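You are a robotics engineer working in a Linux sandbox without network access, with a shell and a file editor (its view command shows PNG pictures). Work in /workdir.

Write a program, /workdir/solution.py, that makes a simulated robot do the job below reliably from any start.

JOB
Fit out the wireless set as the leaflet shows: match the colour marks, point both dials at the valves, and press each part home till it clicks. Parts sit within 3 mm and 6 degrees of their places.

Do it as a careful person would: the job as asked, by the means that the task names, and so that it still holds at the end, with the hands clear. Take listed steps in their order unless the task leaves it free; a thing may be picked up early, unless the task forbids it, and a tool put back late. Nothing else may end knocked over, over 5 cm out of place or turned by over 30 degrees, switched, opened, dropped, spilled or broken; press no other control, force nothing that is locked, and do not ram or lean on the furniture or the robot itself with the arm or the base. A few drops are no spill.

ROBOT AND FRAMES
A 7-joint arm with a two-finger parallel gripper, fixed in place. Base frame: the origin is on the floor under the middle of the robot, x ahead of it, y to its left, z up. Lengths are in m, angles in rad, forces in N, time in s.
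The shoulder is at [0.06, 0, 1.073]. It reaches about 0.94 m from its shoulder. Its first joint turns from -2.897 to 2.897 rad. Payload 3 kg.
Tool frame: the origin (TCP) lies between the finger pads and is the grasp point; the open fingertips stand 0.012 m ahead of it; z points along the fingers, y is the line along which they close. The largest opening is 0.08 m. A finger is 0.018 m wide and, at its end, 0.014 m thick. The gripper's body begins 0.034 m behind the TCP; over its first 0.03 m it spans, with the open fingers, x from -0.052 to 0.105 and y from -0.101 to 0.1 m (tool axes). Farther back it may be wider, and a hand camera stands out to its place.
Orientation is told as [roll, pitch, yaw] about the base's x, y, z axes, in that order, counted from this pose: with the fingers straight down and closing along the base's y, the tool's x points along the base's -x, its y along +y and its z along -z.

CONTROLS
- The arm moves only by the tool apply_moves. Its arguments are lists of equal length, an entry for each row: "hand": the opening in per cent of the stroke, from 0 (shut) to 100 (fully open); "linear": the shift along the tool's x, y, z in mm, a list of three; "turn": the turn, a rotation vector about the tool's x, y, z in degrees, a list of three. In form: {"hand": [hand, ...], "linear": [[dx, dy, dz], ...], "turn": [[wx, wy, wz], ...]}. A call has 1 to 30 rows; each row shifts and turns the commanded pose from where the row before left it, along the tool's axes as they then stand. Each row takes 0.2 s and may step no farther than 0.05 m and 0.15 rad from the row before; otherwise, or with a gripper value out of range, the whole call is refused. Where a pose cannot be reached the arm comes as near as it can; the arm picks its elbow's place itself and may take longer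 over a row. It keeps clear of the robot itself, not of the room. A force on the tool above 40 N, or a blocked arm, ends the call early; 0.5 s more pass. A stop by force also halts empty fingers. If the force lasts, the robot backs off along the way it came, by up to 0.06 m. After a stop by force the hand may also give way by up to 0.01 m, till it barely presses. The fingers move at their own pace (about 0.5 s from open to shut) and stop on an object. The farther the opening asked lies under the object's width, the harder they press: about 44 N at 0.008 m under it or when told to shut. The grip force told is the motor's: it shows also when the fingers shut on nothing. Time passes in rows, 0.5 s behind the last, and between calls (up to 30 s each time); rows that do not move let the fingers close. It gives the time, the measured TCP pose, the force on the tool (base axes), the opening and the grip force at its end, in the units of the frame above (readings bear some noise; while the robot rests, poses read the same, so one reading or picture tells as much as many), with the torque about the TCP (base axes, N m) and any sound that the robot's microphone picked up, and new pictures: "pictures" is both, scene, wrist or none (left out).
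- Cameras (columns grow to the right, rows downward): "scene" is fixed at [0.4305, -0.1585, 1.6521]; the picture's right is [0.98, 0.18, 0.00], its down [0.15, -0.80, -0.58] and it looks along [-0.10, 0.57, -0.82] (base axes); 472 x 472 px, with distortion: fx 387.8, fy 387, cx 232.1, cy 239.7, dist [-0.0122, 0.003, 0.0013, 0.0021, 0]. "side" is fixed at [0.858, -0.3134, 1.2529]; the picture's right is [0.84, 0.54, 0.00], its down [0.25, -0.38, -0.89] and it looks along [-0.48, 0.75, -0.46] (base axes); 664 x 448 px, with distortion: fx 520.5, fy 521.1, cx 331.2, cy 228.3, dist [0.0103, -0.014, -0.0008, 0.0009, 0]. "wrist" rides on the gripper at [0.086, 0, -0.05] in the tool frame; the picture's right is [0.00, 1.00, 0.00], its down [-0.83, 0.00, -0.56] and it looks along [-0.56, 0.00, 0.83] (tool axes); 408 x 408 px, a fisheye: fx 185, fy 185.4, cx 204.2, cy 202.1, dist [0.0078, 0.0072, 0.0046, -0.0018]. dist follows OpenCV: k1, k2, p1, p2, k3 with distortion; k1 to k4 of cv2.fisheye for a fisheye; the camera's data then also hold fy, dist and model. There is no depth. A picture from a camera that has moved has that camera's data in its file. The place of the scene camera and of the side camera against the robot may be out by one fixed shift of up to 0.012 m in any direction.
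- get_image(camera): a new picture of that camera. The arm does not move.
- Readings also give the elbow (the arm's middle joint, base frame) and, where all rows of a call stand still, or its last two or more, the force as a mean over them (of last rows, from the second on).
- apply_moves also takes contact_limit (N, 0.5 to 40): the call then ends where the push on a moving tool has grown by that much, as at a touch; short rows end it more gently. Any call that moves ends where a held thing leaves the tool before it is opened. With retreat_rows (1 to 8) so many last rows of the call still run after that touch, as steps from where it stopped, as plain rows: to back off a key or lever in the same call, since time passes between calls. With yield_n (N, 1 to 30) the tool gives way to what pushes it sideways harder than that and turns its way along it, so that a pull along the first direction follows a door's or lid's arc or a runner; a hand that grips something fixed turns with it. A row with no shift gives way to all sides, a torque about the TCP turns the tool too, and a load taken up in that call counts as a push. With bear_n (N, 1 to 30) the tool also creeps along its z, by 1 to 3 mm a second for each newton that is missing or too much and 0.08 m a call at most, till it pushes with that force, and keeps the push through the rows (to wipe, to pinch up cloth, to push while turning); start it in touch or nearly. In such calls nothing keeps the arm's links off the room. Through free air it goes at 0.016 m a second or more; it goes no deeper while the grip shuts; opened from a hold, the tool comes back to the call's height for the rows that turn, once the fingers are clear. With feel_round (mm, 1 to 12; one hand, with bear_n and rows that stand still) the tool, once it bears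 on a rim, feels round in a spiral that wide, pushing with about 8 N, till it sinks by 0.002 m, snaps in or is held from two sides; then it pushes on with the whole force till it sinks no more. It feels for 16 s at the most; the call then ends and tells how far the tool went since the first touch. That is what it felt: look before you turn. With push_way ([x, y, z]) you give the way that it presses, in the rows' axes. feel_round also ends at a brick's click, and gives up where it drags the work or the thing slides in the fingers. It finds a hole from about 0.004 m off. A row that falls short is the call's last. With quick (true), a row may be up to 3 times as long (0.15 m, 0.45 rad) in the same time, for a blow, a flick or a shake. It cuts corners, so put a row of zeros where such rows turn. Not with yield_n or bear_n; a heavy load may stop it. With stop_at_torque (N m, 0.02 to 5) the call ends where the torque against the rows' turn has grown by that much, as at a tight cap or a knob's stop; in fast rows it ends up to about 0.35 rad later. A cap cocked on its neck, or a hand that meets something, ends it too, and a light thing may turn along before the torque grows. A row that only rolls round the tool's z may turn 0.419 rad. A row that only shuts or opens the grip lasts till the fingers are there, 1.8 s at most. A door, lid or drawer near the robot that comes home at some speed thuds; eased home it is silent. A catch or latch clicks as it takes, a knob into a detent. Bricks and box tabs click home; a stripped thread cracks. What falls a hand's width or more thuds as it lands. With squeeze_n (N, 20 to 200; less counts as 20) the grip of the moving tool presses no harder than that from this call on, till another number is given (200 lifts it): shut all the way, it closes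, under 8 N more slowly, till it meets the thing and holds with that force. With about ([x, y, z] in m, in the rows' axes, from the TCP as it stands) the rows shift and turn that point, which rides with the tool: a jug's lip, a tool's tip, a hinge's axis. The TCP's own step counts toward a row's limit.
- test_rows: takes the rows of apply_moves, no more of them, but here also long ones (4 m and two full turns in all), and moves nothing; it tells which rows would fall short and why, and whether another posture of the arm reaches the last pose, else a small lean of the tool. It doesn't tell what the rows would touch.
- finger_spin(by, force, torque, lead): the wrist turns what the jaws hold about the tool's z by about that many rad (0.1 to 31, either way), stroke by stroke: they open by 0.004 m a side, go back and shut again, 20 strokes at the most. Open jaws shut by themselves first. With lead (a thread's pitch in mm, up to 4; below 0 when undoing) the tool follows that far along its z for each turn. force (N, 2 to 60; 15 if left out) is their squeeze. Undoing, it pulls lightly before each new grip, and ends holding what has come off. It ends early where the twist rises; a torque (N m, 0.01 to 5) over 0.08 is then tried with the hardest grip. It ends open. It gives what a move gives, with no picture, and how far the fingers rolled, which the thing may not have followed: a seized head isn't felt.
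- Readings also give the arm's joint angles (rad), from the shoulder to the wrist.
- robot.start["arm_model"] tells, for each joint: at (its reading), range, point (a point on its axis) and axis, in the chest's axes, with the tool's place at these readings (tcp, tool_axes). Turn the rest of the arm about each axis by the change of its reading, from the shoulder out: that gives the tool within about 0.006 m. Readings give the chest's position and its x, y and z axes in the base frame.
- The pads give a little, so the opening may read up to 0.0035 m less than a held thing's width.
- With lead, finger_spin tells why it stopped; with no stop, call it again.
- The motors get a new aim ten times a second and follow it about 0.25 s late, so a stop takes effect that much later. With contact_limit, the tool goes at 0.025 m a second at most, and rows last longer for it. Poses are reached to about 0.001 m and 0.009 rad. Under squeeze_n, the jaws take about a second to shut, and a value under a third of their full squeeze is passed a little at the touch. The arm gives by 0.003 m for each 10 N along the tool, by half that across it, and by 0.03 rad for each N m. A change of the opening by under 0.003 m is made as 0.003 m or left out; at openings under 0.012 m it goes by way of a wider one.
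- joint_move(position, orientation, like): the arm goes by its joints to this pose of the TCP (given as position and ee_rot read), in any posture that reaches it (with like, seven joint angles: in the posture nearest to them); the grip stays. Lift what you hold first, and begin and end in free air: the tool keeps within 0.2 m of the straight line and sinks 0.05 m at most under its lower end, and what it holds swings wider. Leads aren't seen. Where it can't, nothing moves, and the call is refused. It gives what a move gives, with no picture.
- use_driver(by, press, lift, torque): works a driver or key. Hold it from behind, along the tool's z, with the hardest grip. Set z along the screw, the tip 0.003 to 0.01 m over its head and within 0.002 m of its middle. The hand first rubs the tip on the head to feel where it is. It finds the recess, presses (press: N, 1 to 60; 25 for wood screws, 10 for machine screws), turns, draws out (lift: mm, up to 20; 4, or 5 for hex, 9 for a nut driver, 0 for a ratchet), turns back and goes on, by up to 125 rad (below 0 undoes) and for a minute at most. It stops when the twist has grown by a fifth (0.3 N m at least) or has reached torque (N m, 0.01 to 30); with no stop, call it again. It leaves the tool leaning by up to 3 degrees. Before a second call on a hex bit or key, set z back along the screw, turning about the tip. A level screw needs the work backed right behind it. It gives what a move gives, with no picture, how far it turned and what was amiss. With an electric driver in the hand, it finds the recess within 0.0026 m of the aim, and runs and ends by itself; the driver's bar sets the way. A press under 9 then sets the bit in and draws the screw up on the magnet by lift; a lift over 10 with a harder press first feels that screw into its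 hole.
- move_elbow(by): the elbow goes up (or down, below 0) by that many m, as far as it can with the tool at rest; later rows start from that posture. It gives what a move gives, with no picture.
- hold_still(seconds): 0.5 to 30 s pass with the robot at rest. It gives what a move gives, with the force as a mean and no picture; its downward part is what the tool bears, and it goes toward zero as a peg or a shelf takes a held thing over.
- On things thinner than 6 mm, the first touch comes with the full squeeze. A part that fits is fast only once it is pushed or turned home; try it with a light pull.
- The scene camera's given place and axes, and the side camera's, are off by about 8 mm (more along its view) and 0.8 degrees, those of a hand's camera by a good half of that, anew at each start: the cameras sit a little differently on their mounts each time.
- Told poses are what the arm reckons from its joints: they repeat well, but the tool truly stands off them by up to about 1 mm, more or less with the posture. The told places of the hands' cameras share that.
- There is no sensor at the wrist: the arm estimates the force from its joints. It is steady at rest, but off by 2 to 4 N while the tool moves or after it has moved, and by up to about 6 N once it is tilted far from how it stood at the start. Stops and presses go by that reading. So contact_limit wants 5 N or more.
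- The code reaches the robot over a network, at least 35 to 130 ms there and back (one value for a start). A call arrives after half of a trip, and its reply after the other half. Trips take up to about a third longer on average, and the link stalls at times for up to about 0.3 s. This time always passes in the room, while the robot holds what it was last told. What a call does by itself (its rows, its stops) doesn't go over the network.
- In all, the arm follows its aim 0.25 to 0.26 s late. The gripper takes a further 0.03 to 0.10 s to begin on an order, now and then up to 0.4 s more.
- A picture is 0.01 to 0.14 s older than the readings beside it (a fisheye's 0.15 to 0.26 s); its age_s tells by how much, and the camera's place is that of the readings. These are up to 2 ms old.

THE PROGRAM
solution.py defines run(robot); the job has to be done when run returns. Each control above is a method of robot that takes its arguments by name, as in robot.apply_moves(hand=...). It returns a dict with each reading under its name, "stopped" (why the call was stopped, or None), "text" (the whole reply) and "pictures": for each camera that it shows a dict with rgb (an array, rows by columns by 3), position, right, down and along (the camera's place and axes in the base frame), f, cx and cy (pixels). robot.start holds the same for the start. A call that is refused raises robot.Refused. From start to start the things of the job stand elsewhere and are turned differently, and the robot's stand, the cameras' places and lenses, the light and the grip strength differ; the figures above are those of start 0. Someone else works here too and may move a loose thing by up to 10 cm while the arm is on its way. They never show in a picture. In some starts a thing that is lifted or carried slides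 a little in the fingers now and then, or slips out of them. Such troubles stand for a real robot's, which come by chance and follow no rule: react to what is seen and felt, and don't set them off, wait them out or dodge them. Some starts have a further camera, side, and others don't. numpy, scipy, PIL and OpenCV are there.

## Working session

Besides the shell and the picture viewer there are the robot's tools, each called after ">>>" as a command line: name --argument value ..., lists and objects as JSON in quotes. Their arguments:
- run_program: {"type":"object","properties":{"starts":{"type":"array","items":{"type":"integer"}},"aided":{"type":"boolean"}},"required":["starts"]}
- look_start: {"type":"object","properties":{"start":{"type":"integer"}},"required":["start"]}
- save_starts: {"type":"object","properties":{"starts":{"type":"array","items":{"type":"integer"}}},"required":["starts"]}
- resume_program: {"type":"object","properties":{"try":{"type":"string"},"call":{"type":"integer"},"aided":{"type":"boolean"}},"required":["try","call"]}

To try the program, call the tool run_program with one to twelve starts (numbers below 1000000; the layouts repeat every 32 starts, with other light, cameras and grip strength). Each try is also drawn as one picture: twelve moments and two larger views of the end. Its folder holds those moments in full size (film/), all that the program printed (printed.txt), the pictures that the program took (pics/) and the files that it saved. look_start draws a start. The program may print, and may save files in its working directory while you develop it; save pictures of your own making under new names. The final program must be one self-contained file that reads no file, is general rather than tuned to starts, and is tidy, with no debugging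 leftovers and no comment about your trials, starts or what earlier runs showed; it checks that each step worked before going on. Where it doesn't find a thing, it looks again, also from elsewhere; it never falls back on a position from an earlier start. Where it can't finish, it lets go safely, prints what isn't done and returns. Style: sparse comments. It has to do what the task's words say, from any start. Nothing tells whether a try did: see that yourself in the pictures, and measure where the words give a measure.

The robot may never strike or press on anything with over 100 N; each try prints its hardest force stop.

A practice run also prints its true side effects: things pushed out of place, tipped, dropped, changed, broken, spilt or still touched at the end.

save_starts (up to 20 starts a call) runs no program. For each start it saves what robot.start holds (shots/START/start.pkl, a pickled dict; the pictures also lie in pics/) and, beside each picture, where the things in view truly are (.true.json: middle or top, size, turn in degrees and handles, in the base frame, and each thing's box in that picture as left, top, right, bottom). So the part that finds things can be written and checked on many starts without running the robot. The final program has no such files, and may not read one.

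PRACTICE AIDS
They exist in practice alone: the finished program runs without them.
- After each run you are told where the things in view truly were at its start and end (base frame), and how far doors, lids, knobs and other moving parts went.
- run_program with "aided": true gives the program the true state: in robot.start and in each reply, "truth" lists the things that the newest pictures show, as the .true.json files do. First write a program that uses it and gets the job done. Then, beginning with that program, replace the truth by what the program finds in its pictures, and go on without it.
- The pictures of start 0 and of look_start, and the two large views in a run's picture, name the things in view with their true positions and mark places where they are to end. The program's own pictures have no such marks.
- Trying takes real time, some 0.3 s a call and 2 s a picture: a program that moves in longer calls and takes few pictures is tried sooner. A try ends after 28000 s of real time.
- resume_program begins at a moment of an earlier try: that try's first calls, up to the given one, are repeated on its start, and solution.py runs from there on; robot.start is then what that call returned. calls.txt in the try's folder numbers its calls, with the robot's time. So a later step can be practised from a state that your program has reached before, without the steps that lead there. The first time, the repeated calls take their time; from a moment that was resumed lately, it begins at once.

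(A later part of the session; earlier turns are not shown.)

```bash
cd /workdir; cut -c1-175 runs/011_start4/log.txt | head -60
```

```text
travel [ 0.35  0.64 -0.    1.87 -0.    0.63  0.35] [ 0.25  0.64  0.1   1.87 -0.1   0.64  0.41] [ 0.  -0.3 -0.2] None
fit [-0.8 -0.4  0. ] [ 0.   0.  -0.4] 0.8
travel [ 0.4   0.49 -0.    2.19 -0.    0.46  0.05] [ 0.22  0.49  0.16  2.19 -0.18  0.47  0.18] [-0.1 -0.1  0.3] None
grip p [0.571  0.2156 0.7605] e [ 0.1  0.3 -0.1] [-0.3  0.  -0.2] F [-0.1 -1.3  0.2] T [0.1, -0.03, -0.12] w 0.0309 35.5 t 11.9 ['mean force: [-0.04, -0.71, 0.48]']
fit [0.1 0.9 0.4] [-1.1 -0.4  0.1] 0.48
rel [-0.3427 -0.0603 20.065 ]
travel [ 0.1   0.59 -0.    1.89 -0.    0.67  0.39] [ 0.08  0.58  0.02  1.89 -0.01  0.66  0.4 ] [-0.1 -0.3  0. ] None
press p [0.6914 0.062  0.8038] e [ 0.4 -0.8  0.8] [ 0.1 -0.2  0. ] F [1.  0.1 1. ] T [-0.01, 0.03, -0.01] w 0.0309 35.2 t 22.7 []
press p [0.6917 0.062  0.8037] e [ 0.7 -0.8  2.2] [ 0.1 -0.1 -0.1] F [ 0.3 -0.1  4.5] T [-0.01, 0.06, -0.02] w 0.0309 34.8 t 23.7 []
press p [0.6917 0.0623 0.8037] e [ 0.7 -0.5  3.7] [ 0.  -0.3 -0.1] F [ 0.8 -0.4  6.4] T [-0.05, 0.08, 0.0] w 0.0309 35.0 t 24.6 []
press p [0.6919 0.0622 0.8036] e [ 0.9 -0.6  5.1] [ 0.  -0.3 -0.1] F [-1.1 -1.3 10.4] T [-0.06, 0.11, -0.02] w 0.0309 35.2 t 25.6 []
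press p [0.6919 0.0622 0.8036] e [ 1.1 -0.3  6.6] [ 0.  -0.3 -0.1] F [-2.2 -1.3 12.5] T [-0.04, 0.11, -0.04] w 0.0309 35.1 t 26.6 []
press p [0.692  0.0622 0.8035] e [ 1.6 -0.1  8. ] [ 0.1 -0.3 -0.1] F [-1.4 -0.3 15.4] T [-0.05, 0.15, -0.02] w 0.0309 35.2 t 27.6 []
press p [0.6921 0.062  0.8035] e [ 1.7 -0.3  9.5] [ 0.1 -0.3 -0.1] F [-2.3 -0.2 17.6] T [-0.08, 0.16, -0.05] w 0.0309 35.0 t 28.6 []
press p [0.6921 0.062  0.8034] e [ 2.2 -0.2 10.9] [ 0.2 -0.5 -0.1] F [-4.5 -0.4 21.6] T [-0.04, 0.16, -0.04] w 0.0309 35.2 t 29.5 []
press p [0.6915 0.0618 0.8025] e [ 2.5 -0.3 11.5] [-0.  -0.5 -0.1] F [-3.5 -0.2 21. ] T [-0.24, 0.08, -0.12] w 0.0309 35.1 t 30.5 ['heard: snap']
relax p [0.6915 0.0617 0.8025] e [ 0.  -0.1  0. ] [ 0.  -0.3 -0.1] F [-0.4  0.9  1.1] T [-0.26, -0.12, -0.12] w 0.0309 35.1 t 31.5 []
[('tuning dial', [0.468, 0.249, 0.752], 144.0, 0), ('tuning dial', [0.692, 0.062, 0.794], -90.0, 0)]
travel [0.13 0.36 0.01 2.52 0.77 0.49 0.57] [-0.01  0.36  0.14  2.53  0.69  0.46  0.63] [-0.   0.3  0.7] None
fit [ 0.1 -0.5 -0. ] [0.  0.  0.3] 0.92
travel [0.03 0.41 0.   2.41 0.98 1.03 0.35] [-0.11  0.41  0.15  2.41  0.92  0.98  0.39] [0.5 0.2 0.1] None
pre p [0.4446 0.1244 0.757 ] e [0.5 0.1 0.1] [-0.1  0.1  0.2] F [1.5 1.  2.2] T [-0.35, -0.2, 0.08] w 0.0598 0.0 t 44.2 ['mean force: [1.53, 0.97, 2.24]']
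grip p [0.4446 0.1243 0.757 ] e [ 0.5 -0.   0.1] [-0.1  0.1  0.2] F [1.4 1.3 2.2] T [-0.39, -0.22, 0.1] w 0.0333 34.7 t 45.7 ['mean force: [1.54, 1.11, 2.19]']
rel [ 3.9576  0.7598 18.6788]
fit [ 0.1 -0.5 -0.7] [-1.1 -0.2  0.5] 0.74
rel [ 3.1079  0.6241 18.7508]
ROOM [-0.1027] [[ 0.2402  0.866  -0.0036  1.3682 -0.717   1.1955  2.1796]]
travel [ 0.24  0.87 -0.    1.37 -0.72  1.2   2.18] [ 0.44  0.89 -0.29  1.38 -0.49  1.12  2.08] [ 0.4  0.3 -0. ] None
over p [0.7622 0.0608 0.8283] e [ 0.2 -0.1 -0.1] [-0.1  0.1  0. ] F [-0.7 -1.1 -0.8] T [0.12, -0.02, 0.02] w 0.0333 35.1 t 55.7 ['mean force: [-0.56, -1.27, -0.98]']
seat [0.7627 0.0613 0.8113]
press p [0.7624 0.0607 0.8267] e [ 0.4 -0.2 -0.2] [-0.1  0.1  0. ] F [-0.6 -0.7 -0.8] T [0.06, -0.03, -0.06] w 0.0333 35.4 t 56.8 []
press p [0.7624 0.0608 0.8253] e [ 0.4 -0.1 -0.1] [-0.1  0.1  0. ] F [ 0.  -0.9 -0.9] T [0.04, 0.09, -0.04] w 0.0333 34.9 t 57.7 []
press p [0.7625 0.0608 0.8236] e [ 0.5 -0.1 -0.3] [-0.1  0.1  0. ] F [ 0.  -0.6 -0.3] T [-0.03, 0.02, -0.02] w 0.0333 34.4 t 58.7 []
press p [0.7625 0.0606 0.8224] e [ 0.5 -0.3  0. ] [-0.1  0.1  0. ] F [ 0.4 -1.4 -0.1] T [0.08, 0.04, -0.08] w 0.0333 34.9 t 59.7 []
press p [0.7632 0.0611 0.8211] e [1.2 0.2 0.2] [-0.1  0.1  0. ] F [ 2.4 -0.2  1.3] T [0.01, 0.12, -0.17] w 0.0333 35.0 t 60.7 []
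press p [0.7633 0.0609 0.8189] e [ 0.8  0.  -0.5] [-0.1  0.1  0. ] F [-0.2 -0.9  0.5] T [0.09, -0.04, 0.02] w 0.0333 35.1 t 61.7 []
press p [0.7634 0.061  0.8177] e [ 0.9  0.1 -0.2] [-0.1  0.1  0. ] F [-0.5 -0.4  0.5] T [-0.03, 0.09, -0.03] w 0.0333 35.1 t 62.6 []
press p [0.7631 0.0606 0.8165] e [ 0.6 -0.3  0.1] [-0.   0.1  0. ] F [ 1.6  0.1 -0.2] T [0.12, 0.0, 0.08] w 0.0333 35.1 t 63.6 []
press p [0.7633 0.0604 0.8143] e [ 0.5 -0.5 -0.6] [-0.1  0.1  0. ] F [1.1 0.2 0.8] T [0.06, 0.01, -0.05] w 0.0333 34.9 t 64.6 []
press p [0.7635 0.0605 0.8131] e [ 0.7 -0.4 -0.3] [-0.1  0.1  0. ] F [0.8 0.3 0.3] T [0.06, 0.02, -0.14] w 0.0333 34.6 t 65.6 []
press p [0.7635 0.0605 0.8118] e [ 0.7 -0.4 -0.1] [-0.1  0.1  0. ] F [ 0.4 -0.7  0.1] T [-0.02, 0.14, -0.09] w 0.0333 35.3 t 66.5 []
press p [0.7638 0.0606 0.8116] e [ 1.  -0.3  1.2] [-0.3  0.1  0. ] F [ 0.2 -0.9  3.4] T [-0.07, 0.16, -0.09] w 0.0333 35.0 t 67.5 []
press p [0.7639 0.0603 0.8116] e [ 1.1 -0.6  2.7] [-0.3  0.1  0. ] F [ 0.3 -0.1  5. ] T [0.01, 0.13, -0.06] w 0.0333 35.1 t 68.5 []
press p [0.7642 0.0606 0.8115] e [ 1.4 -0.3  4.1] [-0.3  0.1  0. ] F [-2.1 -0.9  7.6] T [0.03, 0.26, -0.02] w 0.0333 35.1 t 69.5 []
press p [0.7641 0.0607 0.8114] e [1.7 0.  5.5] [-0.4 -0.1  0. ] F [-0.4 -1.4 10.8] T [0.0, 0.19, 0.02] w 0.0333 34.7 t 70.5 []
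press p [0.7641 0.0607 0.8113] e [1.7 0.  6.9] [-0.4  0.1 -0. ] F [-3.1 -0.4 13.3] T [-0.02, 0.29, -0.03] w 0.0333 34.8 t 71.5 []
press p [0.764  0.0608 0.8112] e [2.2 0.2 8.3] [-0.4 -0.2  0. ] F [-0.4 -0.7 16.1] T [-0.07, 0.21, -0.02] w 0.0333 34.6 t 72.4 []
press p [0.7638 0.061  0.8107] e [2.  0.4 9.3] [-0.1 -0.   0. ] F [-2.4  0.3 17. ] T [0.07, 0.16, -0.09] w 0.0333 34.8 t 73.4 ['heard: snap']
relax p [0.7638 0.061  0.8107] e [0. 0. 0.] [ 0.1  0.2 -0. ] F [-3.1  2.  -2.2] T [-0.11, -0.04, 0.03] w 0.0333 35.3 t 74.5 []
[('white link plug', [0.764, 0.052, 0.8], 90.0, 0), ('white link plug', [0.466, -0.122, 0.748], 24.0, 90)]
travel [ 0.54  0.79  0.    1.53  0.04  0.65 -0.19] [ 0.31  0.81  0.28  1.52 -0.27  0.67 -0.01] [ 0.2 -0.4 -0.6] None
fit [1.3 1.9 0. ] [0. 0. 0.] 0.5
travel [ 0.57  0.78 -0.01  1.54 -0.25  0.51  0.59] [ 0.52  0.78  0.05  1.54 -0.33  0.52  0.63] [ 0.1 -1.  -0.2] None
pre p [0.7133 0.4004 0.808 ] e [ 0.2 -1.1 -0.1] [-0.1 -0.1  0.1] F [0.2 1.  0.1] T [0.03, -0.06, -0.07] w 0.0602 0.1 t 90.0 ['mean force: [0.17, 1.04, 0.13]']
grip p [0.7133 0.4003 0.8081] e [ 0.2 -1.2 -0. ] [-0.1 -0.1  0.2] F [ 0.2  0.6 -0.1] T [0.05, 0.04, -0.13] w 0.0381 34.9 t 91.5 ['mean force: [0.16, 0.73, 0.19]']
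rel [20.9366 -0.3222 56.8648]
fit [-2.2 -0.2  1.4] [-0.7  0.4  0. ] 0.64
rel [22.4782 -0.1323 54.7829]
travel [ 0.31  0.89 -0.    1.33 -0.07  0.57  0.19] [ 0.23  0.89  0.1   1.33 -0.21  0.57  0.26] [-0.  -0.8 -0.2] None
over p [0.8313 0.2422 0.8541] e [ 0.1 -0.  -0.3] [-0.  -0.1 -0.1] F [ 2.5  0.2 -1.7] T [-0.03, 0.14, 0.0] w 0.0381 35.2 t 99.7 ['mean force: [2.17, 0.1, -1.66]']
```

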